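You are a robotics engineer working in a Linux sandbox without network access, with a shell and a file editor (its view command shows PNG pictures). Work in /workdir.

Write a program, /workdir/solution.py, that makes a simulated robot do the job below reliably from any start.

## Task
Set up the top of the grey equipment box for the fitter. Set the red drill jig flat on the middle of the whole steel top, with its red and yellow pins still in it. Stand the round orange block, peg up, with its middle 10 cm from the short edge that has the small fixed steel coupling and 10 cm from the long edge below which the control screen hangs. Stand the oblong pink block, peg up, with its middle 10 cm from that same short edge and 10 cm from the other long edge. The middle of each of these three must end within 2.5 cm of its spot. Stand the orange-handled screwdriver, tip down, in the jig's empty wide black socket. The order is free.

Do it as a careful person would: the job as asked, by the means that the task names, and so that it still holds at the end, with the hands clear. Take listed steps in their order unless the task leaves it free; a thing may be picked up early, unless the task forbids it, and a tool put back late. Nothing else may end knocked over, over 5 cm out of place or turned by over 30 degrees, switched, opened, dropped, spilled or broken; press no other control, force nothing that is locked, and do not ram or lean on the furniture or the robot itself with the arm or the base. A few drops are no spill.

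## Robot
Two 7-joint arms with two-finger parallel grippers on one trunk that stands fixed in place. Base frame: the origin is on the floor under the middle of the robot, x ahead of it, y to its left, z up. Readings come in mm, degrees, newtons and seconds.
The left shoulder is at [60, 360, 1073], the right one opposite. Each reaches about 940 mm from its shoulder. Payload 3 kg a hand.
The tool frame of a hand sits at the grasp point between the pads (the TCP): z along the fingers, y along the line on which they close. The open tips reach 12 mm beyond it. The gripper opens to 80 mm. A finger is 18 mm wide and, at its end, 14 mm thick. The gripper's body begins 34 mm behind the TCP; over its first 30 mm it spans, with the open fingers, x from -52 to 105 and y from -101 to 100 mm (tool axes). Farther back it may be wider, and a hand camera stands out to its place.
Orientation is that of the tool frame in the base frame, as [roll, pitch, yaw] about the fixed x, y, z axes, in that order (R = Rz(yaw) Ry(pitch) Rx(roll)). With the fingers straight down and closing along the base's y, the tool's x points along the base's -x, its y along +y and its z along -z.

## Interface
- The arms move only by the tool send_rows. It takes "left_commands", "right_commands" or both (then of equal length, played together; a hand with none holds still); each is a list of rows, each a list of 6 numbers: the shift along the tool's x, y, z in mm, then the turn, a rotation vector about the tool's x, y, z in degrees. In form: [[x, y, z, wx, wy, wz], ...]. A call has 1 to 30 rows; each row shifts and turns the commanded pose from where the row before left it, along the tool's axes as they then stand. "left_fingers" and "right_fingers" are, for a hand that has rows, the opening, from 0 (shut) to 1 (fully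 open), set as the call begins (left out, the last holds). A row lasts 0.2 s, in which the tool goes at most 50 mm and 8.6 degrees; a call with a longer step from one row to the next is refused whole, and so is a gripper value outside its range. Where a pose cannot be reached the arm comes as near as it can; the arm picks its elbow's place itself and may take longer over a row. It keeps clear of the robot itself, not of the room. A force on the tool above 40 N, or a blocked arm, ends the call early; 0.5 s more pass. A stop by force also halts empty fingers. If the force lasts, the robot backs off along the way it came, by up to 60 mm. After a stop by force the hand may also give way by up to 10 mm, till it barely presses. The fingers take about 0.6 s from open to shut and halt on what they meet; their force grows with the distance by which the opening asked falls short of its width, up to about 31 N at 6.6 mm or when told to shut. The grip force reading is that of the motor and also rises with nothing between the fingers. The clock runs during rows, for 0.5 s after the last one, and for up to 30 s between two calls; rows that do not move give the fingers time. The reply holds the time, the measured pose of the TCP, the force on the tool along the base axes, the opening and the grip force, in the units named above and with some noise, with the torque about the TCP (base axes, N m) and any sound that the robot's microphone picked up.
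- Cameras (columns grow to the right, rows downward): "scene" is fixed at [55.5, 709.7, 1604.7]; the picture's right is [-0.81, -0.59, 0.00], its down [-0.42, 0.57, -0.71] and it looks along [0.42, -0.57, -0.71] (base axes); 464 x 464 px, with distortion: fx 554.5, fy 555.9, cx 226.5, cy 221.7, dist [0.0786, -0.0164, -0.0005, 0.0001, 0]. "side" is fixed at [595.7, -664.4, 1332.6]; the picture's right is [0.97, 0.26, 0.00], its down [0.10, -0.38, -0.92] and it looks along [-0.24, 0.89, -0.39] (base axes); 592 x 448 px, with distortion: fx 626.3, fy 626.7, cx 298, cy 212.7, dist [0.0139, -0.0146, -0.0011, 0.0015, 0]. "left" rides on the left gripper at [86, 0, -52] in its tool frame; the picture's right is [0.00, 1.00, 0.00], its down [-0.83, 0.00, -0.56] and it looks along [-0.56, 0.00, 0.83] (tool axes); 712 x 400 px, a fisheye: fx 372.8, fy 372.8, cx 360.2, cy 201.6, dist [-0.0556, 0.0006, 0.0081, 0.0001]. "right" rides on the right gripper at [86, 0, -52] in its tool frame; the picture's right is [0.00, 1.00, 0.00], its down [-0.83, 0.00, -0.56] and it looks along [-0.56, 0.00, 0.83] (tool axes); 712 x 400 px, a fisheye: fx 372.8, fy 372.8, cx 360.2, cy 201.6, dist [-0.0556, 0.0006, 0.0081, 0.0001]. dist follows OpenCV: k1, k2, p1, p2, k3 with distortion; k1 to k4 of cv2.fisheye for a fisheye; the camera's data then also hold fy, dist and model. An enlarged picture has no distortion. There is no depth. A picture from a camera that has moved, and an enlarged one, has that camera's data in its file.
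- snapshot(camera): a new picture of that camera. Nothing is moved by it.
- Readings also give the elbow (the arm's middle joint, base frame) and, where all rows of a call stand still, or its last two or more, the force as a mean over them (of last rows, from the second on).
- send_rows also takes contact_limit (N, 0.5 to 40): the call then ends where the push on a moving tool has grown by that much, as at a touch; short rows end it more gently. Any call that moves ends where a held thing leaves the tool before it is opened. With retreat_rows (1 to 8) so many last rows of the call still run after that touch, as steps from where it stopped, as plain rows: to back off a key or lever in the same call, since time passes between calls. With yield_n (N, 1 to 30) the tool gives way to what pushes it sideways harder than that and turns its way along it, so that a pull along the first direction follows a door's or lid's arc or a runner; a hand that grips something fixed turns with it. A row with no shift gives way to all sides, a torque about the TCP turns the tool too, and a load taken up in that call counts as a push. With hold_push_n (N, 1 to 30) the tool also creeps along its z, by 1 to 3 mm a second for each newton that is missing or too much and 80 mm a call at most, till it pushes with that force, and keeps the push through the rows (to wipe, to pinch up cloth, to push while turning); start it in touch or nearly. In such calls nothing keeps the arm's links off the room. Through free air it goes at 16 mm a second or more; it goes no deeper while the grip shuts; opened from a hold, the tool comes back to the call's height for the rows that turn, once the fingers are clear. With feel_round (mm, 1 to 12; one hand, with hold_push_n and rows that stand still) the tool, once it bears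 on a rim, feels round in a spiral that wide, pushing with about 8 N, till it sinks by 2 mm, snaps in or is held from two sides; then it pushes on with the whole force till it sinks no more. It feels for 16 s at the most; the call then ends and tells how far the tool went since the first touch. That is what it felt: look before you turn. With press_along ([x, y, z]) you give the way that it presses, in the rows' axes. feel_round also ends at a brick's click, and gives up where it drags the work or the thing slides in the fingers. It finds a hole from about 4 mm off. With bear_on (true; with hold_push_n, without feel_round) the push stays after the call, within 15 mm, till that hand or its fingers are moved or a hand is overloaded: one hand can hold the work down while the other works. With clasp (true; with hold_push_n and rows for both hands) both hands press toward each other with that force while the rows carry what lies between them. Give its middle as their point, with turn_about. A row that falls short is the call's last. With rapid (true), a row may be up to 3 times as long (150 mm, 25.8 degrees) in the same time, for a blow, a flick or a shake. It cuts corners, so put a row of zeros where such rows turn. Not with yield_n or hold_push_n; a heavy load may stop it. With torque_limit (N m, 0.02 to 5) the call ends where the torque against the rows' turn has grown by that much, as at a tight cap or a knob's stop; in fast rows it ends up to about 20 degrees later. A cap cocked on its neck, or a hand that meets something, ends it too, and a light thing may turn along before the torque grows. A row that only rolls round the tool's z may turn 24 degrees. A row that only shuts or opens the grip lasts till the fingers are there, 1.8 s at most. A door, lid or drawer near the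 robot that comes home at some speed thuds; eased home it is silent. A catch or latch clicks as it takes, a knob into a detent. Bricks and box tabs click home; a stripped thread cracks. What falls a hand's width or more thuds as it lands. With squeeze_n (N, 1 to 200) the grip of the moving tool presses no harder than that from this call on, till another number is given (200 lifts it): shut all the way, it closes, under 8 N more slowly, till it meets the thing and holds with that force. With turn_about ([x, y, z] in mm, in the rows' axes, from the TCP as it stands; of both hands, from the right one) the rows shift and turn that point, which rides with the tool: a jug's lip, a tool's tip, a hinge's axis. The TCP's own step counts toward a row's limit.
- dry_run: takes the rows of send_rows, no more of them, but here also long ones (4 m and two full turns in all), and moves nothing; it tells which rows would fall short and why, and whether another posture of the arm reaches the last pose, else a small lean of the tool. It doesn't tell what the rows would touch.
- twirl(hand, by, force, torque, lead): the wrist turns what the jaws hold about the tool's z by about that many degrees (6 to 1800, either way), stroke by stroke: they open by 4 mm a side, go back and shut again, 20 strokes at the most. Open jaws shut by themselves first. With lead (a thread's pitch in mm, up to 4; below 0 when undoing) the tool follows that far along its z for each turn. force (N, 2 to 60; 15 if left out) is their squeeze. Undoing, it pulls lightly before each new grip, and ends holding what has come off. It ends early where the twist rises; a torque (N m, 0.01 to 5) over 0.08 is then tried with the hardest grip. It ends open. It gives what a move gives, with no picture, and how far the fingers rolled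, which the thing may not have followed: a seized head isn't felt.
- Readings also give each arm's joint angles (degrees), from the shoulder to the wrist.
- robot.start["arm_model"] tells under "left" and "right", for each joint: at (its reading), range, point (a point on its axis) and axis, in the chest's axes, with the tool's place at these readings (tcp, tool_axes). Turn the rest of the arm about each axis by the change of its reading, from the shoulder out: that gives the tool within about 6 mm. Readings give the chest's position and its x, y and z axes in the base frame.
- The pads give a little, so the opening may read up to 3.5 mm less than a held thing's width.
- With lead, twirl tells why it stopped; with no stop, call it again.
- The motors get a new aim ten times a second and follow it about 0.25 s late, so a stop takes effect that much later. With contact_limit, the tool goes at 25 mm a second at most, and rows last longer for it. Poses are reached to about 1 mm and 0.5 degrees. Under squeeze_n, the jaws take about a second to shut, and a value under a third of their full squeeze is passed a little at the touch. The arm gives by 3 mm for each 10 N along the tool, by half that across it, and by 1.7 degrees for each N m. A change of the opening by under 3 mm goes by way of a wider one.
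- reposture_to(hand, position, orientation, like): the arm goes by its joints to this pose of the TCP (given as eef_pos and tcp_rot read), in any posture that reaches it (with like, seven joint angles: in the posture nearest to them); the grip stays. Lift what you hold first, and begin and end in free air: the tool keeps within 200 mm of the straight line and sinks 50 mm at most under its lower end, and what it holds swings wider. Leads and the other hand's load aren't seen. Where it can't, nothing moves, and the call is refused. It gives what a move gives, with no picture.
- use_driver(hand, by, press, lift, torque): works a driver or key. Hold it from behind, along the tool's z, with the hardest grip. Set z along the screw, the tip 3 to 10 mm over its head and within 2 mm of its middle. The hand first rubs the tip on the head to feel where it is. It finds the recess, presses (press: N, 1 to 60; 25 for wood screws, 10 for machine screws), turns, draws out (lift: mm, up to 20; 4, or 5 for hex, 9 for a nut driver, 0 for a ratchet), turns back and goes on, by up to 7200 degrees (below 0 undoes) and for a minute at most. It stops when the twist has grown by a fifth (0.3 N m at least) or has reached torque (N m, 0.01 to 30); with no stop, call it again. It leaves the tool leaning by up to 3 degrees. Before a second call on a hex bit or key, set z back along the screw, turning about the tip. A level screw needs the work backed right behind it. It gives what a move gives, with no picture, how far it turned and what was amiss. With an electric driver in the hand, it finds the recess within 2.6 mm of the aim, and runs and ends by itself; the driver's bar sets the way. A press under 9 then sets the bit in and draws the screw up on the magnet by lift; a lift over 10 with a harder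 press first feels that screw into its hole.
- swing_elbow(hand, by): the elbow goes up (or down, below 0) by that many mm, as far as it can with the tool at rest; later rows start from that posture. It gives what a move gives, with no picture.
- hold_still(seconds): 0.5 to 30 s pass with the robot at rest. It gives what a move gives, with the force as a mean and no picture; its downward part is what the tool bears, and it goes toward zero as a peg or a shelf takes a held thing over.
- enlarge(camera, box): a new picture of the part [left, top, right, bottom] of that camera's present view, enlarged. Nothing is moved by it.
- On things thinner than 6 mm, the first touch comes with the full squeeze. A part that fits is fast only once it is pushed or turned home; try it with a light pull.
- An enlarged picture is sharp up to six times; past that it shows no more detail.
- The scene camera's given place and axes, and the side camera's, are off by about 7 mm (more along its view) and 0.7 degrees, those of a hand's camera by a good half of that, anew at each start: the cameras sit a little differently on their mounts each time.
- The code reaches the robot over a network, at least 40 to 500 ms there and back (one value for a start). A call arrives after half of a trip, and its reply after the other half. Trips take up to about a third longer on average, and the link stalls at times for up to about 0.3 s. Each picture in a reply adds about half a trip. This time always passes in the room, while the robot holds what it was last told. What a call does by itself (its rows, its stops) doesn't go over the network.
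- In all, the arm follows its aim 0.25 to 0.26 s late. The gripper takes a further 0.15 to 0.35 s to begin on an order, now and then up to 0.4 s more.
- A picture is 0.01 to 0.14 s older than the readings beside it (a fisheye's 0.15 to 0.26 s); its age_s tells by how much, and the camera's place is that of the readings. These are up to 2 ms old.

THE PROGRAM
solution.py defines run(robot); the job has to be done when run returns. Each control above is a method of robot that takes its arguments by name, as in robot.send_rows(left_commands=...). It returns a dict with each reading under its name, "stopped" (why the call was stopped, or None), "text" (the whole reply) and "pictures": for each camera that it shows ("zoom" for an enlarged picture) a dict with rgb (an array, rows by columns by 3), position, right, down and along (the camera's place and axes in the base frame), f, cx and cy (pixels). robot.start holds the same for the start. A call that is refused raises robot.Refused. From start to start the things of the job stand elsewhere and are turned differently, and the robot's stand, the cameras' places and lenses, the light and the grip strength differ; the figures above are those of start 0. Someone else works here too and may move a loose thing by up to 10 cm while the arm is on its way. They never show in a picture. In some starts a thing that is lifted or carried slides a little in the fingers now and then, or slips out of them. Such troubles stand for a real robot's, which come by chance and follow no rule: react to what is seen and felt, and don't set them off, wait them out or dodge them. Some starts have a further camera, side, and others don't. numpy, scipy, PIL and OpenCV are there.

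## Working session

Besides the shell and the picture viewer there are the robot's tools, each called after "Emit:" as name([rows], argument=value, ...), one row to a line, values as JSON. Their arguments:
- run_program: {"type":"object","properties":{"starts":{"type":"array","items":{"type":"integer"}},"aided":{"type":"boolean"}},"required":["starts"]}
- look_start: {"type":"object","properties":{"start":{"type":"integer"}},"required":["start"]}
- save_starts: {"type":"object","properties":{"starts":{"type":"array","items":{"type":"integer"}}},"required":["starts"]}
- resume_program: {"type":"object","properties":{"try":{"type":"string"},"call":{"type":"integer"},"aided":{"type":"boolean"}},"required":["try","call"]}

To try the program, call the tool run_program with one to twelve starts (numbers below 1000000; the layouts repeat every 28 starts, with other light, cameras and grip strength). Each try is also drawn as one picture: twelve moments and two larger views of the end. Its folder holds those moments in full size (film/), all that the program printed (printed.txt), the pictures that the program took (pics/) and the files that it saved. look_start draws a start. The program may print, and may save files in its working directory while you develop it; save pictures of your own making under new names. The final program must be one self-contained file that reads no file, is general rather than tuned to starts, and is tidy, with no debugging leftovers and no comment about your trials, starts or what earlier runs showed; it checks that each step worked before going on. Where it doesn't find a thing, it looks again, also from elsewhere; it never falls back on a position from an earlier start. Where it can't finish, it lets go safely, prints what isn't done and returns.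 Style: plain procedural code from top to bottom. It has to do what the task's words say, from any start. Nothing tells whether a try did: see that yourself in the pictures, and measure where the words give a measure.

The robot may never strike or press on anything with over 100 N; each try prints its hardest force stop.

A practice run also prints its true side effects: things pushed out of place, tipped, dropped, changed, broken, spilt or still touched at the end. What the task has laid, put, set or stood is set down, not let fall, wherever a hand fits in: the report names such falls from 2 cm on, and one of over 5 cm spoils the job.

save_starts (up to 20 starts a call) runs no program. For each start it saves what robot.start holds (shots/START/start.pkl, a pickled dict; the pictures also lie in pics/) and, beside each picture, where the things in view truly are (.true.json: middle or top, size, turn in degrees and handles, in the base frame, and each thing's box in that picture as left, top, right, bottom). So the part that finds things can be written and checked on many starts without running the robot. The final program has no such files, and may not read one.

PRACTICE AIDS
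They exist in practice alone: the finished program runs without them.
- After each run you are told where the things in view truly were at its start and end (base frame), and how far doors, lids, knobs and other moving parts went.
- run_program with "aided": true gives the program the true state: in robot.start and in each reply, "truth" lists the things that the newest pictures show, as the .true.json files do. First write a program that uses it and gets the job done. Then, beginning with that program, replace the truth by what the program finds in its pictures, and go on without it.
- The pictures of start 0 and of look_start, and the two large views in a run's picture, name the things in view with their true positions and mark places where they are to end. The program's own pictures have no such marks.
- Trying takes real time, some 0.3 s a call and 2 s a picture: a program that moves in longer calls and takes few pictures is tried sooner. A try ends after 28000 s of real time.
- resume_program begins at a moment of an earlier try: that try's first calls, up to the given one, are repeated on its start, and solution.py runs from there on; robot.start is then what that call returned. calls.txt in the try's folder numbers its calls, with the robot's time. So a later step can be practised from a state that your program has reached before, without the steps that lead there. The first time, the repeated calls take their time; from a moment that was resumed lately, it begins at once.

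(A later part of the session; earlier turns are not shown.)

```bash
cd /workdir; cat src/c_vision.py
```

```text
# ---------------------------------------------------------------- pictures

def make_view(world, camera, picture):
    """A picture with its camera's data and, for each pixel, how far away the robot blocks the view."""
    view = {key: value for key, value in picture.items() if key != "rgb"}
    view.update(camera=camera, image=np.asarray(picture["rgb"], np.float32), frame=frame(picture["position"]))
    view["frame"][:3, :3] = np.column_stack([picture["right"], picture["down"], picture["along"]])
    view["blocked"] = np.full(view["image"].shape[:2], 1e4, np.float32)
    view["tool"] = tool_pose(world, camera) if camera in HANDS else None
    balls = robot_balls(world)
    local = placed(np.linalg.inv(camera_pose(world, view)), balls[:, :3])
    distances, pixels = np.linalg.norm(local, axis=1), project(world, view, balls[:, :3])
    for index in np.argsort(-distances):
        if local[index, 2] > 30 + balls[index, 3] and np.abs(pixels[index]).max() < 5e3:
            radius = view["f"] * balls[index, 3] / distances[index]
            cv2.circle(view["blocked"], tuple(map(int, pixels[index])), int(radius) + 1, distances[index], -1)
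    return view


def camera_pose(world, view):
    return view["frame"] @ frame(*np.split(world["mounts"][view["camera"]], 2))


def project(world, view, points):
    pose = camera_pose(world, view)
    local = (points - pose[:3, 3]) @ pose[:3, :3]
    flat = local[..., :2] / np.maximum(local[..., 2:], 1e-3)
    radius = np.maximum(np.hypot(flat[..., :1], flat[..., 1:]), 1e-9)
    dist, usable = view.get("dist"), radius < 3.0
    if dist is not None and view.get("model") == "fisheye":
        angle = np.arctan(radius)
        flat = flat * (angle * np.polyval([*dist[3::-1], 1], angle ** 2) / radius)
    elif dist is not None:
        usable, skew = radius < 1.1, np.array([dist[3], dist[2]])
        scale = np.polyval([dist[4], dist[1], dist[0], 1], radius ** 2) + 2 * (flat @ skew)[..., None]
        flat = flat * scale + radius ** 2 * skew
    return np.where(usable, flat * [view["f"], view.get("fy", view["f"])] + [view["cx"], view["cy"]], -1e4)


def sample(image, pixels, mode=cv2.INTER_LINEAR):
    return cv2.remap(image, pixels.astype(np.float32), None, mode, borderMode=cv2.BORDER_REPLICATE)


def in_sight(view, points, pixels):
    """Which of a grid of points are in the picture and not behind the robot."""
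    rows, columns = view["blocked"].shape
    inside = (pixels.min(-1) > 5) & (pixels[..., 0] < columns - 6) & (pixels[..., 1] < rows - 6)
    distance = np.linalg.norm(points - view["position"], axis=-1)
    return inside & (sample(view["blocked"], pixels, cv2.INTER_NEAREST) > distance)


def behind(origin, points, part, pose):
    """Which points a part hides from origin."""
    normals = part["planes"][:, :3] @ pose[:3, :3].T
    height = normals @ (origin - pose[:3, 3]) + part["planes"][:, 3]
    slope = (points - origin) @ normals.T + 1e-9
    crossing = -height / slope
    return np.where(slope < 0, crossing, 0).max(1) < np.where(slope > 0, crossing, 1).min(1)


# ---------------------------------------------------------------- fitting shapes to edges

def silhouette(view, camera, part, pose):
    """Points on the outline of a part as a camera sees it, with the directions outward and along."""
    corners = placed(pose, part["corners"])
    local = (corners - camera[:3, 3]) @ camera[:3, :3]
    if local[:, 2].min() < 15:
        return None
    order = cv2.convexHull((local[:, :2] / local[:, 2:]).astype(np.float32), returnPoints=False)[:, 0]
    ring = corners[np.append(order, order[0])]
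    run = np.r_[0, np.cumsum(np.linalg.norm(np.diff(ring, axis=0), axis=1))]
    count = int(np.clip(run[-1] * view["f"] / np.linalg.norm(local.mean(0)) / 4, 8, 200))
    at = (np.arange(count) + 0.5) * run[-1] / count
    side = np.searchsorted(run, at) - 1
    along = (ring[side + 1] - ring[side]) / np.diff(run)[side, None]
    points = ring[side] + along * (at - run[side])[:, None]
    outward = np.cross(along, points - camera[:3, 3])
    outward /= np.linalg.norm(outward, axis=1, keepdims=True)
    return points, outward * np.sign(((points - corners.mean(0)) * outward).sum(1, keepdims=True)), along


def find_edges(world, view, poses, name, reach):
    """A row for each visible outline point: place, outward, offset of the edge seen, pixels per mm, weight."""
    camera, found = camera_pose(world, view), [np.zeros((0, 9))]
    for part in SHAPES[name]:
        edge = None if part["cue"] is None else silhouette(view, camera, part, poses[name])
        if edge is None:
            continue
        points, outward, along = edge
        pixels, ahead, beyond = project(world, view, np.stack([points, points + 0.1 * along, points + 0.1 * outward]))
        keep = in_sight(view, points[None], pixels[None])[0] & (points[:, 2] > world["height"] + 3)
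        for other, pose in poses.items():
            for blocker in SHAPES[other]:
                if blocker is not part and keep.any():
                    keep[keep] = ~behind(camera[:3, 3], points[keep] + outward[keep], blocker, pose)
        if not keep.any():
            continue
        points, outward, pixels, ahead, beyond = (rows[keep] for rows in (points, outward, pixels, ahead, beyond))
        normal = (ahead - pixels)[:, ::-1] * [1, -1]
        normal /= np.maximum(np.linalg.norm(normal, axis=1, keepdims=True), 1e-9)
        scale = 10 * ((beyond - pixels) * normal).sum(1)
        normal, scale = normal * np.sign(scale)[:, None], np.maximum(np.abs(scale), 1e-6)
        half = int(np.clip(reach * np.median(scale), 3, 60) * 2)
        steps = np.arange(-half - 4, half + 5) * 0.5
        profile = sample(view["image"], pixels[:, None] + steps[:, None] * normal[:, None]) @ np.transpose(part["cue"])
        drop = sum(profile[:, 3 - k:-3 - k] - profile[:, 3 + k:len(steps) - 3 + k] for k in (1, 2, 3)).max(2) / 3
        peaks = drop[:, 1:-1] * (drop[:, 1:-1] >= np.maximum(drop[:, :-2], drop[:, 2:]))
        best = 1 + np.argmax(peaks * (1 - 0.3 * (steps[4:-4] / steps[-5]) ** 2), 1)
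        before, peak, after = (drop[np.arange(len(best)), best + k] for k in (-1, 0, 1))
        offset = steps[3 + best] + np.clip((after - before) / np.maximum(2 * peak - before - after, 1e-6), -2, 2) / 4
        weight = np.clip((peak - 8) / 25, 0, 1) * (peak >= np.maximum(before, after))
        found.append(np.c_[points, outward, offset / scale, scale, weight])
    return np.vstack(found)


# What a fit may change: shift along x, y, z and turn about them.
FLAT, FREE, SHIFT_ONLY, FIXED = (1, 1, 0, 0, 0, 1), (1, 1, 1, 1, 1, 1), (1, 1, 1, 0, 0, 0), (0, 0, 0, 0, 0, 0)
MOUNT_DOUBT = {"left": (4, 0.4), "right": (4, 0.4), "scene": (8, 0.7), "side": (8, 0.7)}


def fit(world, views, poses, names, reaches, freedom=FLAT, cameras=()):
    """Move the named poses onto the edges seen; with cameras, also their mounts and the top's height.

    Returns for each name how many outline points have an edge on them, and how many are in sight.
    """
    size = 6 * (len(names) + len(cameras)) + 1
    stiffness = np.concatenate([np.tile([0.05, 0.05, 0.05, 0.02, 0.02, 0.02], len(names)),
                                *(5 / np.repeat(MOUNT_DOUBT[camera], 3) ** 2 for camera in cameras), [0.05]])
    for reach in reaches:
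        edges, slopes, owners = [], [], []
        for view, (index, name) in itertools.product(views, enumerate(names)):
            edge = find_edges(world, view, poses, name, reach)
            points, outward, slope = edge[:, :3], edge[:, 3:6], np.zeros((len(edge), size))
            lever = np.radians(np.cross(points - poses[name][:3, 3], outward))
            slope[:, 6 * index:6 * index + 6] = np.c_[outward, lever] * freedom
            if view["camera"] in cameras:
                at, camera = 6 * (len(names) + cameras.index(view["camera"])), camera_pose(world, view)
                lever = np.radians(np.cross(points - camera[:3, 3], outward))
                slope[:, at:at + 6] = -np.c_[outward @ camera[:3, :3], lever @ camera[:3, :3]]
                slope[:, -1] = outward[:, 2] * any(freedom)
            edges.append(edge)
            slopes.append(slope)
            owners += [index] * len(edge)
        slopes, (offsets, scales, weights) = np.vstack(slopes), np.vstack(edges)[:, 6:].T
        pull = -stiffness * np.concatenate([np.zeros(6 * len(names)), *(world["mounts"][c] for c in cameras), [0]])
        noise, step = np.hypot(0.25, 0.5 / scales), np.zeros(size)
        for softness in (1.0, 0.5, 0.25, 0.12, 0.12):
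            misfit = (offsets - slopes @ step) / np.maximum(1.5 * noise, softness * reach)
            weighted = slopes.T * weights / (noise * (1 + misfit ** 2)) ** 2
            step = np.linalg.solve(weighted @ slopes + np.diag(stiffness), weighted @ offsets + pull)
        changes = step[:-1].reshape(-1, 6)
        world["height"] += step[-1]
        for name, change in zip(names, changes):
            poses[name] = moved(poses[name], change[:3] + upward(step[-1]), change[3:])
        for camera, change in zip(cameras, changes[len(names):]):
            world["mounts"][camera] = world["mounts"][camera] + change
    on_edge = (weights > 0.2) & (np.abs(offsets - slopes @ step) < 1.2 + 1 / scales)
    return {name: (on_edge[np.equal(owners, index)].sum(), owners.count(index)) for index, name in enumerate(names)}


# ---------------------------------------------------------------- searching

# Usual value and spread of warmth, (red - blue) / red, and of hue, (green - blue) / (red - blue).
COLOURS = {"jig": (0.58, 0.18, 0.11, 0.10), "round": (0.47, 0.13, 0.35, 0.10),
           "oblong": (0.35, 0.13, 0.28, 0.10), "driver": (0.62, 0.22, 0.34, 0.10)}
# Width, length, corner radius and height of the face that shows a thing's colour from above.
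FACES = {"jig": (149, 199, 12, 12), "oblong": (114, 70, 12, 60), "round": (76, 76, 38, 60),
         "driver": (26, 98, 2, 18), "packs": (229, 114, 12, 53)}
CELL = 5.0


def likeness(view, name):
    """How well each pixel has the colour of a thing, from 0 to 1."""
    if name not in view:
        image = cv2.blur(view["image"], (2, 2))
        some = image[::4, ::4].reshape(-1, 3)
        level = some.mean(1)
        grey = np.vstack([some[(level > 60) & (level < 220) & (np.ptp(some, axis=1) < 0.3 * level)], [128] * 3])
        red, green, blue = np.moveaxis(image / np.median(grey / grey.mean(1, keepdims=True), 0), 2, 0)
        warmth, hue = (red - blue) / (red + 15), (green - blue) / np.maximum(red - blue, 1)
        for thing, (usual_warmth, warmth_spread, usual_hue, hue_spread) in COLOURS.items():
            distance = ((warmth - usual_warmth) / warmth_spread) ** 2 + ((hue - usual_hue) / hue_spread) ** 2
            view[thing] = np.float32(np.exp(-distance / 2) * (warmth > 0.12))
        view["packs"] = np.float32(np.clip((image @ PALE[0]) / np.median(grey @ PALE[0]) - 1, 0, 0.5) * 2)
    return view[name]


def ground_grid(middle, half, z, cell):
    line = np.arange(-half, half + 1, cell)
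    return np.stack(np.broadcast_arrays(middle[0] + line[:, None], middle[1] + line, z), -1)


def stamp(width, length, corner, yaw, half):
    corners = placed(frame(spin=upward(yaw)), np.insert(outline(width, length, corner), 2, 0, axis=1))
    mask = np.zeros((2 * half + 1, 2 * half + 1), np.uint8)
    cv2.fillConvexPoly(mask, np.int32((corners[:, 1::-1] / CELL + half) * 16), 255, cv2.LINE_AA, 4)
    return np.float32(mask) / 255


def search_thing(world, views, name, middle, half):
    """Poses in which a thing's face, lying flat near middle, best covers its colour."""
    width, length, corner, z = FACES[name]
    grid = ground_grid(middle, half, world["height"] + z, CELL)
    total, seen = np.zeros((2, *grid.shape[:2]), np.float32)
    for view in views:
        pixels = project(world, view, grid)
        sight = in_sight(view, grid, pixels)
        total += sample(likeness(view, name), pixels) * sight
        seen += sight
    evidence = total / (seen + 0.3)
    if "top" in world:
        evidence[inside_top(world["top"], grid) < -30] = 0
    for other in ("round", "oblong"):
        if other != name and other in world["poses"] and other not in world["unsure"]:
            local = np.abs(placed(np.linalg.inv(world["poses"][other]), grid))
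            evidence[(local[..., :2] < SHAPES[other][0]["half"][:2]).all(-1)] = 0
    size, matches = int(np.hypot(width, length) / 2 / CELL) + 5, []
    for yaw in range(0, 1 if name == "round" else 180, 6):
        face = stamp(width, length, corner, yaw, size)
        ring = stamp(width + 30, length + 30, corner + 15, yaw, size) - face
        score = cv2.filter2D(evidence, -1, face / face.sum() - 0.7 * ring / ring.sum(), borderType=cv2.BORDER_CONSTANT)
        matches.append((score.max(), yaw, grid.reshape(-1, 3)[score.argmax()]))
    best = int(np.argmax([match[0] for match in matches]))
    choices = matches[best % 5::5] if name == "oblong" else [matches[best]]
    flips = (0, 180) if name in ("jig", "driver") else (0,)
    return [frame(place + upward(HANDLE_RADIUS * (name == "driver") - z), upward(yaw + flip))
            for score, yaw, place in choices for flip in flips if score > 0.08]


def edge_field(world, views, grid, blur):
    """Edges that the views agree on in the plane of a grid, as complex numbers of twice their angle."""
    total, seen = np.zeros(grid.shape[:2], complex), np.zeros(grid.shape[:2])
    for view in views:
        pixels = project(world, view, grid)
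        grey = sample(cv2.GaussianBlur(view["image"].mean(2), (0, 0), blur), pixels)
        grey = np.log(cv2.GaussianBlur(grey, (0, 0), 0.8) + 30)
        slope = cv2.Sobel(grey, -1, 0, 1) + 1j * cv2.Sobel(grey, -1, 1, 0)
        sight = cv2.erode(np.uint8(in_sight(view, grid, pixels)), np.ones((5, 5)))
        total += sight * slope ** 2 / (np.abs(slope) ** 2 + 0.2 ** 2)
        seen += sight
    return total / (seen + 1)


def search_top(world, views):
    """Pose of the outline of the top round the things found, and how well its weaker pair of sides shows."""
    ring = outline(TOP_WIDTH, TOP_LENGTH, TOP_CORNER) @ [1, 1j]
    ring = np.append(ring, ring[0])
    run = np.r_[0, np.cumsum(np.abs(np.diff(ring)))]
    rim = np.interp(np.linspace(0, run[-1], 560, endpoint=False), run, ring)
    across = -np.exp(2j * np.angle(np.roll(rim, -1) - np.roll(rim, 1)))

    places = np.array([world["poses"][name][:3, 3] for name in JOB if name in world["poses"]])
    grid = ground_grid(np.median(places, 0), 747.5, world["height"], CELL)
    spectrum, matches = np.fft.fft2(edge_field(world, views, grid, 1.0)), []
    for turn in np.exp(1j * np.radians(np.arange(0, 180, 2))):
        kernel = np.zeros(spectrum.shape, complex)
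        cells = np.round(rim * turn / CELL)
        kernel[cells.real.astype(int), cells.imag.astype(int)] = across * turn ** 2
        score = np.fft.ifft2(spectrum * np.fft.fft2(kernel).conj()).real / np.count_nonzero(kernel)
        for place in places:
            local = ((place - grid)[..., :2] @ [1, 1j]) / turn
            score -= 0.1 * ((np.abs(local.real) > TOP_WIDTH / 2) | (np.abs(local.imag) > TOP_LENGTH / 2))
        matches.append((score.max(), turn, grid.reshape(-1, 3)[score.argmax()]))
    _, rough_turn, middle = max(matches, key=lambda match: match[0])

    field = edge_field(world, views, ground_grid(middle, 450, world["height"], 2.0), 0.7)
    shifts, matches = (np.arange(-10, 11)[:, None] + 1j * np.arange(-10, 11)).ravel(), []
    for turn in rough_turn * np.exp(1j * np.radians(np.arange(-2, 2.1, 0.2))):
        cells = np.round((shifts[:, None] + rim * turn + 450 + 450j) / 2.0)
        match = (field[cells.real.astype(int), cells.imag.astype(int)] * np.conj(across * turn ** 2)).real
        best = match.mean(1).argmax()
        matches.append((match[best], turn, shifts[best]))
    match, turn, shift = max(matches, key=lambda match: match[0].mean())
    strength = min(match[across.real > 0.9].mean(), match[across.real < -0.9].mean())
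    return frame(middle + [shift.real, shift.imag, 0], upward(np.angle(turn, deg=True))), strength


def coupling_contrast(world, views, top):
    """How much more rugged the pictures are at the coupling's place than on the steel beside it."""
    middle, ratios = placed(top, COUPLING), []
    if gaps(world["poses"].items(), middle[None] + upward(10)).min() < 5:
        return 0.0
    for view in views:
        grey, ruggedness = np.log(view["image"].mean(2) + 30), []
        for aside in (0, -70, 70):
            grid = ground_grid(placed(top, COUPLING + [aside, 15 * bool(aside), 0]), 14, world["height"] + 22 * (not aside), 2.0)
            pixels = project(world, view, grid)
            ruggedness.append(sample(grey, pixels).std() if in_sight(view, grid, pixels).all() else np.nan)
        if not np.isnan(ruggedness).any():
            ratios.append(ruggedness[0] / (min(ruggedness[1:]) + 0.01))
    return np.median(ratios) if ratios else 0.0
```

```bash
cd /workdir; cat src/d_move.py src/e_look.py
```

```text
# ---------------------------------------------------------------- moving

def command(world, name, **arguments):
    """Call one of the robot's controls. The poses of things in a hand go along with it."""
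    hand, load = world["holding"] or (HANDS[0], ())
    before = tool_pose(world, hand)
    world["reading"] = getattr(world["robot"], name)(**arguments)
    for thing in load:
        world["poses"][thing] = tool_pose(world, hand) @ np.linalg.inv(before) @ world["poses"][thing]
    return world["reading"]


def miss(world, hand, pose):
    """How far the hand is from a pose, with a degree counted as 2 mm."""
    shift, spin = difference(grip_pose(world, hand), pose)
    return np.linalg.norm(shift) + 2 * np.linalg.norm(spin)


def follow(world, hand, poses, step=30.0, **options):
    """Take the hand through poses. False if it is stopped or falls short."""
    way = [grip_pose(world, hand)]
    for pose in poses:
        shift, spin = difference(way[-1], pose)
        count = int(max(np.linalg.norm(shift) / step, np.linalg.norm(spin) / 6)) + 1
        way += list(between(way[-1], pose, np.arange(1, count + 1)[:, None] / count))
    for first in range(1, len(way), 30):
        part = np.array([grip_pose(world, hand), *way[first:first + 30]])
        tools = part @ np.linalg.inv(world["pad shifts"][hand])
        steps = np.linalg.inv(tools[:-1]) @ tools[1:]
        rows = np.c_[steps[:, :3, 3], spin_of(steps)].tolist()
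        if command(world, "send_rows", **{hand + "_commands": rows}, **options)["stopped"]:
            return False
        if np.linalg.norm(difference(grip_pose(world, hand), part[-1])[0]) > 15 or miss(world, hand, part[-1]) > 20:
            return False
    return True


def settle(world, hand, pose):
    """Bring the hand exactly to a pose close by."""
    for _ in range(3):
        if miss(world, hand, pose) > 0.8:
            follow(world, hand, [pose], 15)
    return miss(world, hand, pose) < 4


def set_fingers(world, hand, opening):
    reading = command(world, "send_rows", **{hand + "_commands": [[0.0] * 6], hand + "_fingers": float(opening) / 80})
    return reading[hand + "_width"]


def skyline(world):
    """Height of the tallest thing on the top."""
    corners = [placed(pose, part["corners"]) for name, pose in world["poses"].items() for part in SHAPES[name]]
    return np.vstack([*corners, upward([world["height"] + 90])])[:, 2].max()


def above(world, hand, poses):
    """The poses raised just clear of all things, and further to where the arm may travel by its joints."""
    lowest = placed(poses, np.vstack([HAND_POINTS, finger_points(80)]))[..., 2].min(-1)
    inward = (world["arms"][hand]["point"][0] - poses[..., :3, 3]) * [1, 1, 0]
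    reach = np.linalg.norm(inward, axis=-1, keepdims=True)
    clear = moved(poses, upward(np.maximum(skyline(world) + 8 - lowest, 0)))
    rise = np.maximum(skyline(world) + 70 + 60 * (poses[..., 2, 2] > -0.8) - lowest, 0)
    return clear, moved(poses, upward(rise) + inward / reach * 45 * (reach > 600) * (rise > 0)[..., None])


def drawn_back(poses):
    """Where the hand goes first on letting go: straight up, or back and up if it lies on its side."""
    return moved(poses, upward(30) - 48 * poses[..., :3, 2] * (poses[..., 2:3, 2] > -0.8))


def travel(world, hand, pose, joints):
    """Rise clear of the things, then go by the joints to a pose in free air."""
    clear, high = above(world, hand, grip_pose(world, hand))
    if miss(world, hand, high) > 8:
        follow(world, hand, [clear, high])
    if miss(world, hand, above(world, hand, grip_pose(world, hand))[0]) > 1:
        return False
    tool = pose @ np.linalg.inv(world["pad shifts"][hand])
    angles = Rotation.from_matrix(tool[:3, :3]).as_euler("xyz", degrees=True)
    world["parked"].discard(hand)
    try:
        command(world, "reposture_to", hand=hand, position=tool[:3, 3].tolist(), orientation=angles.tolist(),
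                like=joints.tolist())
    except world["robot"].Refused:
        return False
    return miss(world, hand, pose) < 15


def travel_to_best(world, hand, poses, costs):
    """Travel to the cheapest of some poses that the arm reaches with ease."""
    joints, room = inverse(world["arms"][hand], poses)
    order = [index for index in np.argsort(costs) if room[index] > 8 and np.isfinite(costs[index])]
    return any(travel(world, hand, poses[index], joints[index]) for index in order[:3])


def park(world, hand):
    """Put a hand high up on its own side, with its camera on the middle of the top."""
    if hand not in world["parked"]:
        side, middle = (1 if hand == "left" else -1), world["middle"]
        place = np.array([420.0, side * np.clip(side * middle[1] + 450, 400, 600), world["height"] + 400])
        sight = middle - place
        slant = np.degrees(np.arctan2(np.linalg.norm(sight[:2]), -sight[2]))
        swings, tilts = np.array(list(itertools.product(range(-60, 61, 10), range(0, 31, 5))), float).T
        poses = frame(place) @ hand_down(azimuth(sight) + swings, tilts)
        if travel_to_best(world, hand, poses, np.abs(swings) + np.abs(slant - 30 - tilts)):
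            world["parked"].add(hand)
    return hand in world["parked"]


def aim_camera(world, hand, target, distance, heading, tilt):
    """Point a hand's camera at a target, as nearly from the given distance and direction as the arm can."""
    swings, tilts, farther = np.array(list(itertools.product(range(-90, 91, 15), range(-30, 31, 10), (1, 1.25, 1.5)))).T
    sight = np.array([86, 0, -52]) + np.outer(distance * farther, [-0.43, 0, 0.9])
    poses = frame(target) @ hand_down(heading + swings, tilts) @ frame(-sight)
    x, y, z = poses[:, :3, 3].T
    allowed = (z > skyline(world) + 85) & (x > 280) & (y * (1 if hand == "left" else -1) > -200)
    costs = np.where(allowed, np.abs(swings) + np.abs(tilts - tilt) + 80 * (farther - 1), np.inf)
    return park(world, other(hand)) and travel_to_best(world, hand, poses, costs)


# ---------------------------------------------------------------- looking

def take_views(world, cameras, zoom_on=None):
    """New pictures; with zoom_on, a camera that is far from that point gives an enlarged one."""
    command(world, "hold_still", seconds=0.5)
    views = []
    for camera in cameras:
        view = make_view(world, camera, world["robot"].snapshot(camera=camera)["pictures"][camera])
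        if zoom_on is not None and np.linalg.norm(zoom_on - view["position"]) > 300:
            pixel, half = project(world, view, zoom_on), 140 * view["f"] / np.linalg.norm(zoom_on - view["position"])
            size = view["blocked"].shape[::-1]
            if (pixel > 0).all() and (pixel < size).all():
                box = np.clip([pixel - half, pixel + half], 0, size).astype(int).ravel().tolist()
                view = make_view(world, camera, world["robot"].enlarge(camera=camera, box=box)["pictures"]["zoom"])
        views.append(view)
    return views


def lies_flat(world, driver):
    return abs(driver[2, 1]) < 0.01 and abs(driver[2, 3] - world["height"] - HANDLE_RADIUS) < 1.5


def try_pose(world, views, name, seed, reaches=(20, 12, 8, 4, 2)):
    """Fit a thing from a guess. Returns the share of its outline that is seen to match, its size, and the pose."""
    trials = []
    for freedom in (FLAT,) if name != "driver" else (FLAT, FREE) if lies_flat(world, seed) else (FREE,):
        if not trials or trials[0][0] < 0.65:
            poses = {thing: pose for thing, pose in world["poses"].items() if thing not in world["unsure"]}
            poses[name] = seed
            matched, count = fit(world, views, poses, [name], reaches, freedom)[name]
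            trials.append((matched / (count + 10) - 0.1 * len(trials), count, poses[name]))
    return max(trials, key=lambda trial: trial[0])


def guesses(world, views, name):
    """Poses from which to look for a thing that isn't just where it was thought to be."""
    old, seeds = world["poses"].get(name), []
    if old is not None and name == "driver" and world["holding"]:
        seeds += [moved(old, old[:3, 1] * slide) for slide in (-30, -15, 15, 30)]
        seeds += [moved(old, spin=grip_pose(world, world["holding"][0])[:3, 1] * angle) for angle in (-24, -12, 12, 24)]
    elif name == "driver" and "jig" in world["poses"] and "top" in world:
        pivot = frame(placed(world["poses"]["jig"], SOCKET_FLOOR) + upward(32))
        seeds += [pivot @ frame(spin=upward(heading)) @ frame(spin=[LEAN - 90, 0, 0]) @ frame([0, 32, 0] - TIP)
                  for heading in range(0, 360, 30)]
    if old is not None and name not in world["unsure"]:
        return seeds + search_thing(world, views, name, old[:3, 3], 220)
    return seeds + search_thing(world, views, name, world["middle"], 450 if "top" in world else 700)


def update(world, views, name, wanted, enough=0.5):
    """Bring a thing's pose up to date. A wanted thing that doesn't show clearly is marked as unsure."""
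    best = (0.0, 0, None)
    if name in world["poses"]:
        best = try_pose(world, views, name, world["poses"][name], (8, 4, 2, 1.5))
        if not wanted and best[1] < (80 if best[0] > 0.5 else 30):
            return
    if best[0] < (0.8 if wanted else 0.65):
        for seed in guesses(world, views, name):
            trial = try_pose(world, views, name, seed)
            if trial[0] > best[0] + 0.03 and trial[1] >= 30:
                best = trial
    if best[0] > enough:
        world["poses"][name] = best[2]
        world["unsure"].discard(name)
    elif wanted:
        world["unsure"].add(name)


def look(world, wanted, cameras=HANDS, zoom_on=None):
    """Take pictures and update all things. True if the wanted ones were seen."""
    views = take_views(world, cameras, zoom_on)
    for name in FACES:
        update(world, views, name, name in wanted)
    return not world["unsure"] & set(wanted)


def calibrate_pads(world, hand, views):
    """Measure where the open pads are in the tool frame, as this hand's camera sees them."""
    shifts = []
    for view in views:
        if view["camera"] == hand:
            poses = {"pads": view["tool"]}
            bare = dict(view, blocked=np.full_like(view["blocked"], 1e4))
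            matched, count = fit(world, [bare], poses, ["pads"], (5, 3, 2, 1, 1), SHIFT_ONLY)["pads"]
            if matched > 0.6 * count > 0:
                shifts.append(placed(np.linalg.inv(view["tool"]), poses["pads"][:3, 3]))
    if shifts:
        world["pad shifts"][hand] = frame(np.median(shifts, 0))


def survey(world, views, swing):
    """Add pictures from several sides, calibrate the cameras on the things, and find the top and its coupling."""
    for name in FACES:
        update(world, views, name, True, 0.2)
    if not set(JOB) - world["unsure"]:
        world["middle"] = world["middle"] + [0, 8 * swing, 0]
    else:
        world["middle"] = search_top(world, views)[0][:3, 3]
    centre = world["poses"]["jig"][:3, 3] if "jig" in world["poses"] else world["middle"]
    for hand, side in zip(HANDS[::-1], (-1, 1)):
        bearing = azimuth(centre - world["arms"][hand]["point"][0]) + swing
        for aim in ((world["middle"] + [0, 120 * side, 0], 480, swing, -25), (centre, 280, bearing - 80, -15),
                    (centre, 260, bearing, 15), (centre, 280, bearing + 80, -15)):
            if aim_camera(world, hand, *aim):
                views += take_views(world, [hand])

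    for enough in (0.2, 0.45):
        for name in FACES:
            update(world, views, name, True, enough)
        names = [name for name in JOB if name not in world["unsure"]]
        if not names:
            return False
        far = [view for view in views if view["camera"] not in HANDS]
        fit(world, far, world["poses"], names, (45, 30, 18, 10), FIXED, world["cameras"])
        fit(world, views, world["poses"], names, (10, 6, 3, 2, 1.5, 1.5), FLAT, world["cameras"])
    for hand in HANDS:
        calibrate_pads(world, hand, views)

    top, strength = search_top(world, views)
    ends = [top, top @ frame(spin=upward(180))]
    contrasts = [coupling_contrast(world, views, end) for end in ends]
    if strength < 0.1 or max(contrasts) < max(3, 1.5 * min(contrasts)):
        return False
    world["top"] = ends[np.argmax(contrasts)]
    world["middle"] = top[:3, 3]
    world["poses"]["coupling"] = world["top"] @ frame(COUPLING)
    update(world, views, "packs", True, 0.45)
    return True


def look_elsewhere(world, name, attempt):
    """Look for a thing with both hands, from sides that change with each attempt."""
    target = world["poses"][name][:3, 3] if name in world["poses"] and attempt % 2 == 0 else world["middle"]
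    views = []
    for hand, side in zip(HANDS, (1, -1)):
        if aim_camera(world, hand, target, 330 + 120 * (attempt % 2), side * (35 * attempt % 140 - 70), -10):
            views += take_views(world, [hand])
    views += take_views(world, [camera for camera in world["cameras"] if camera not in HANDS])
    for thing in FACES:
        update(world, views, thing, thing == name or thing in world["unsure"])
```

```bash
cd /workdir; cat src/f_plan.py
```

```text
# ---------------------------------------------------------------- planning

# Opening before the grip, widths read when held, weight (N), places for the middle of the pads
# with their costs, and turns about the vertical that a carry may give the thing.
GRIPS = {
    "round": {"opening": 80, "held": (72, 79), "weight": 3, "places": [(0, 0, 49, 0), (0, 0, 53, 6)], "turns": (0,)},
    "jig": {"opening": 46, "held": (24.3, 29.5), "weight": 12, "places": [(0, 0, 40.3, 0)], "turns": (0, -20, 20, -45, 45)},
    "oblong": {"opening": 80, "held": (66, 73.5), "weight": 2.5, "turns": (0, -30, 30, -60, 60, -90, 90),
               "places": [(x, 0, z, abs(x) / 3 + z - 45) for x in (0, -8, 8) for z in (45, 49, 53)]},
    "driver": {"opening": 44, "held": (23, 32), "weight": 2.5, "turns": (0, -45, 45, -90, 90),
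               "places": [(0, y, 2, abs(y - 3) / 2) for y in (3, -7, 13, -20, 26)]},
}
LOAD_POINTS = {name: thing_points(name) for name in (*JOB, "room for the hand")}
# Heights of the screwdriver's tip: over the rim before it goes in; over the socket's floor with the
# collar just clear of the rim, and once the collar is in.
TIP_HOVER, COLLAR_CLEAR, SEATED = 18.0, 12.0, 3.8


def goal(world, name):
    """A thing's pose on its spot, turned as it is now."""
    pose = world["poses"][name]
    return moved(pose, placed(world["top"], SPOTS[name]) - pose[:3, 3])


def turn_tip_down(driver):
    """The rotation vector that would bring the screwdriver upright."""
    axis = np.cross(driver[:3, 1], [0, 0, -1])
    sine = max(np.linalg.norm(axis), 1e-9)
    return axis / sine * np.degrees(np.arctan2(sine, -driver[2, 1]))


def tip_in_jig(world):
    """The screwdriver's tip measured from the floor of the socket, and the angle of its lean."""
    driver = world["poses"]["driver"]
    return placed(driver, TIP) - placed(world["poses"]["jig"], SOCKET_FLOOR), np.linalg.norm(turn_tip_down(driver))


def in_place(world, name):
    if name not in world["poses"] or name == "driver" and "jig" not in world["poses"]:
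        return False
    if name == "driver":
        tip, lean = tip_in_jig(world)
        return np.linalg.norm(tip[:2]) < 13 and tip[2] < SEATED + 1 and lean < 22
    return np.linalg.norm(difference(world["poses"][name], goal(world, name))[0]) < 15


def riders(world, name):
    """The things that move when this one is carried."""
    return [name, "driver"] if name == "jig" and in_place(world, "driver") else [name]


def bystanders(world, name):
    return [(thing, pose) for thing, pose in world["poses"].items() if thing not in riders(world, name)]


def hand_gaps(world, things, poses, name):
    """Distances from the hand, open for the named thing, to things and to the top itself."""
    body, fingers = placed(poses, HAND_POINTS), placed(poses, finger_points(GRIPS[name]["opening"]))
    lowest = np.minimum(body[..., 2].min(-1), fingers[..., 2].min(-1))
    return np.concatenate([gaps(things, body), gaps(things, fingers, SHAPES[name][0]),
                           np.minimum(lowest - world["height"] + 1, FAR)[None]])


def strain(room):
    """Cost of working that near to a joint's limit."""
    return np.where(room > 3, 80 / np.clip(room, 3, 30), np.inf)


def grasp_options(world, name):
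    """For each hand the poses in which it can grip a thing, with joint angles and costs."""
    pose, places = world["poses"][name], np.array(GRIPS[name]["places"])
    headings = {"oblong": (0, 180), "driver": (-90, 90)}.get(name, range(0, 360, 15))
    place, headings, tilts = np.array(list(itertools.product(range(len(places)), headings, (0, -10, 10, -20, 20, -27, 27)))).T
    grasps = (frame(placed(pose, places[place, :3])) @ hand_down(azimuth(pose[:3, 1]) - 90 + headings, tilts)
              @ frame([0, 0, -PAD_MIDDLE]))
    distances = hand_gaps(world, world["poses"].items(), grasps, name)
    costs = crowding(distances) + places[place, 3] + 0.2 * np.abs(tilts) * (name != "driver")
    for failed in world["failed grasps"]:
        shift, spin = difference(failed, grasps)
        costs += 15 * (np.linalg.norm(shift, axis=1) < 20) * (np.linalg.norm(spin, axis=1) < 14)
    grasps, costs = grasps[distances.min(0) > 0.5], costs[distances.min(0) > 0.5]
    options = {}
    for hand in HANDS if len(grasps) else ():
        joints, room = inverse(world["arms"][hand], grasps)
        room = np.minimum(room, inverse(world["arms"][hand], above(world, hand, grasps)[0], joints, 12)[1])
        if (room > 3).any():
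            options[hand] = grasps[room > 3], joints[room > 3], (costs + strain(room))[room > 3]
    return options


def top_grid(world, anchor, spacing):
    """Places in a square grid through anchor that lie on the top."""
    line = np.arange(-720, 721, spacing)
    grid = anchor + np.array(list(itertools.product(line, line, [0]))) @ world["top"][:3, :3].T
    return grid[inside_top(world["top"], grid) > min(40, inside_top(world["top"], anchor) - 1)]


def route(world, name, hand, grasp, shift, turn, joints, end_joints):
    """The lowest way to carry a gripped thing round the others: poses of the hand and the cost, or None."""
    pose = world["poses"][name]
    start = pose[:3, 3]
    cells = np.vstack([start, start + shift, top_grid(world, start, 16)]) - start
    gone, left = np.linalg.norm(cells, axis=1), np.linalg.norm(cells - shift, axis=1)
    share = (gone / (gone + left + 1e-6))[:, None]

    def carried(shifts, shares):
        return frame(start + shifts, upward(turn) * shares) @ frame(-start)

    moves = carried(cells, share)
    room = inverse(world["arms"][hand], moves @ grasp, joints + (end_joints - joints) * share, 15)[1]
    load = np.vstack([placed(pose, LOAD_POINTS[name]), placed(grasp, np.vstack([HAND_POINTS, finger_points(80)]))])
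    pairs = cKDTree(cells).query_pairs(24, output_type="ndarray")
    lengths = np.linalg.norm(cells[pairs[:, 0]] - cells[pairs[:, 1]], axis=1) + 1
    near_rim = np.maximum(70 - inside_top(world["top"], start + cells), 0) / 15
    for lift in (9, 21, 35, 51, 68, 100):
        low = load[load[:, 2] + lift < skyline(world) + FAR] + upward(lift)
        distances = gaps(bystanders(world, name), placed(moves, low))
        least = distances.min(0)
        needed = np.minimum(5, np.minimum(least[0] - 1 + gone / 12, least[1] - 1 + left / 12))
        costs = np.where(least >= needed, crowding(distances) + strain(room) + near_rim, np.inf)
        weights = lengths * costs[pairs].mean(1)
        usable = np.isfinite(weights)
        graph = coo_matrix((weights[usable], pairs[usable].T), (len(cells),) * 2)
        totals, previous = csgraph.dijkstra(graph, False, 1, True)
        if np.isfinite(totals[0]):
            way = [0]
            while way[-1] != 1:
                way.append(previous[way[-1]])
            way = np.c_[cells, share][way]
            way[1:-1] = (way[:-2] + way[1:-1] + way[2:]) / 3
            return carried(way[:, :3] + upward(lift), way[:, 3:]) @ grasp, 0.6 * (lift - 9) + totals[0] / 600
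    return None


def plan_carry(world, name, options, spots, spot_costs):
    """The best way to move a thing to one of the spots, or None."""
    pose, candidates = world["poses"][name], []
    for hand, (grasps, joints, costs) in options.items():
        grip, spot, turn = np.array(list(itertools.product(range(len(grasps)), range(len(spots)), GRIPS[name]["turns"]))).T
        moves = frame(spots[spot], upward(turn)) @ frame(-pose[:3, 3])
        ends = moves @ grasps[grip]
        end_joints, room = inverse(world["arms"][hand], ends, joints[grip], 22)
        totals = costs[grip] + spot_costs[spot] + strain(room) + 0.06 * np.abs(turn)
        best = np.argsort(totals)[:min(200, (room > 3).sum())]
        if len(best):
            others = bystanders(world, name)
            distances = np.concatenate([hand_gaps(world, others, ends[best], name)[:-1],
                                        gaps(others, placed(moves[best] @ pose, LOAD_POINTS[name]))])
            totals = totals[best] + crowding(distances)
            candidates += [(total, hand, grasps[grip[i]], spots[spot[i]] - pose[:3, 3], turn[i], joints[grip[i]], end_joints[i])
                           for total, i, gap in zip(totals, best, distances.min(0)) if gap > 2]
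    plan, tried = None, []
    for total, hand, grasp, shift, turn, joints, end_joints in sorted(candidates, key=lambda candidate: candidate[0]):
        if len(tried) == 8 or plan and total > plan["cost"] - 8:
            break
        if all(np.abs(np.r_[joints, end_joints] - earlier).max() > 9 for earlier in tried):
            tried.append(np.r_[joints, end_joints])
            found = route(world, name, hand, grasp, shift, turn, joints, end_joints)
            if found and (not plan or total + found[1] < plan["cost"]):
                plan = {"name": name, "hand": hand, "grasp": grasp, "joints": joints, "way": found[0], "cost": total + found[1]}
    return plan


def claims(world, name):
    """What a thing must keep clear of: the others, and the room to grip the screwdriver while it lies."""
    things = bystanders(world, name)
    if name != "driver" and "driver" in world["poses"] and not in_place(world, "driver"):
        things.append(("room for the hand", world["poses"]["driver"]))
    return things


def plan_aside(world, name, options):
    """Move a thing to a free place that both arms reach well and that is nobody else's spot."""
    pose = world["poses"][name]
    spots = top_grid(world, pose[:3, 3], 20)
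    spots[:, 2] = world["height"] + HANDLE_RADIUS * (name == "driver")
    things = claims(world, name) + [(thing, goal(world, thing)) for thing in SPOTS if thing != name and thing in world["poses"]]
    points = np.vstack([LOAD_POINTS[name], *[LOAD_POINTS["room for the hand"]] * (name == "driver")])
    distances = gaps(things, placed(moved(pose, spots - pose[:3, 3]), points))
    reach = np.max([np.linalg.norm((spots - arm["point"][0])[:, :2], axis=1) for arm in world["arms"].values()], 0)
    way = np.linalg.norm(spots - pose[:3, 3], axis=1)
    costs = crowding(distances) + np.maximum(reach - 760, 0) / 6 + np.maximum(80 - inside_top(world["top"], spots), 0) / 5
    if name in SPOTS:
        costs += np.linalg.norm(spots - goal(world, name)[:3, 3], axis=1) / 25
    chosen = []
    for index in np.argsort(costs + way / 50):
        if distances[:, index].min() > 6 and way[index] > 15 and len(chosen) < 8:
            if all(np.linalg.norm(spots[index] - spots[earlier]) > 55 for earlier in chosen):
                chosen.append(index)
    return plan_carry(world, name, options, spots[chosen], (costs + way / 50)[chosen]) if chosen else None


def plan_stand(world, options):
    """The best way to turn the screwdriver tip down and bring it over the socket, or None."""
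    pose, jig = world["poses"]["driver"], world["poses"]["jig"]
    start, pitch = pose[:3, 3], turn_tip_down(pose)
    hover = placed(jig, SOCKET_RIM) + upward(TIP_HOVER + TIP[1])
    seated = placed(jig, SOCKET_FLOOR) + upward(TIP[1])
    first_turns = (0, -40, 40, -80, 80) if np.linalg.norm(pitch) > 45 else (0,)
    for lift, extra in (22, 0), (60, 0), (100, 50):
        raised = np.r_[start[:2], max(start[2], world["height"] + HANDLE_RADIUS + lift)]
        upright = np.r_[start[:2], hover[2] + extra]
        shares = np.linspace(0, 1, 7)
        places = np.vstack([np.linspace(raised, upright, 7), np.linspace(upright, hover + upward(extra), 7), hover, seated])
        plan = None
        for hand, (grasps, joints, costs) in options.items():
            grip, first, second = np.array(list(itertools.product(range(len(grasps)), first_turns, range(-90, 91, 30)))).T
            pitches = np.outer(np.r_[shares, [1] * 9], pitch)
            yaws = np.outer(first, np.r_[shares, [1] * 9]) + np.outer(second, np.r_[[0] * 7, shares, 1, 1])
            moves = frame(places, upward(yaws)) @ frame(spin=pitches) @ frame(-start)
            ways, angles = moves @ grasps[grip, None], joints[grip]
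            alive, least_room = np.arange(len(grip)), np.full(len(grip), 90.0)
            for step in range(len(places)):
                if len(alive):
                    new_angles, room = inverse(world["arms"][hand], ways[alive, step], angles[alive], 10)
                    smooth = np.abs(new_angles - angles[alive]).max(1) < 40
                    angles[alive], least_room[alive] = new_angles, np.minimum(least_room[alive], np.where(smooth, room, -1))
                    alive = alive[least_room[alive] > 3]
            level = np.degrees(np.arcsin(-ways[:, -1, 2, 2]))
            totals = costs[grip] + 2 * strain(least_room) + 0.05 * (np.abs(first) + np.abs(second)) + 0.4 * (27 - level)
            totals += 3 * (ways[:, -1, 2, 0] > 0)
            best = np.argsort(totals)[:min(60, len(alive))]
            if not len(best):
                continue
            others = bystanders(world, "driver")
            load = placed(moves[best, :-1] @ pose, LOAD_POINTS["driver"])
            hands = np.concatenate([ways[best], drawn_back(ways[best, -1:])], 1)
            distances = np.concatenate([hand_gaps(world, others, hands, "driver").min(-1), gaps(others, load).min(-1),
                                        np.minimum(load[..., 2].min((1, 2)) - world["height"], FAR)[None]])
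            totals = np.where(distances.min(0) > 5, totals[best] + crowding(distances), np.inf)
            if totals.min() < (plan["cost"] if plan else np.inf):
                index = best[totals.argmin()]
                plan = {"name": "driver", "hand": hand, "grasp": grasps[grip[index]], "joints": joints[grip[index]],
                        "turning": ways[index, :7], "crossing": ways[index, 7:-1], "cost": totals.min()}
        if plan:
            return plan
    return None


def in_the_way(world, name):
    """The loose things that take up a thing's spot or, for the screwdriver, the room to grip it."""
    if name == "driver":
        points = placed(world["poses"][name], LOAD_POINTS["room for the hand"])
    else:
        points = placed(goal(world, name), LOAD_POINTS[name])
    things = [thing for thing, pose in claims(world, name) if gaps([(thing, pose)], points).min() < 3]
    return [thing for thing in JOB if thing in things or thing == "driver" and "room for the hand" in things]


def next_plan(world, open_jobs):
    """Move a thing to its spot if that can be done; else move one aside, to make room or to pass it on."""
    names = [name for name in open_jobs if name in SPOTS] or ["driver"] * ("jig" not in world["unsure"])
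    aside = []
    for name in names:
        plan, blockers = None, in_the_way(world, name)
        if name == "driver":
            plan = plan_stand(world, grasp_options(world, name))
        elif not blockers:
            plan = plan_carry(world, name, grasp_options(world, name), goal(world, name)[None, :3, 3], np.zeros(1))
        if plan:
            return plan
        aside += [*blockers, name]
    for name in dict.fromkeys(aside):
        plan = name not in world["unsure"] and plan_aside(world, name, grasp_options(world, name))
        if plan:
            return plan
    return None
```

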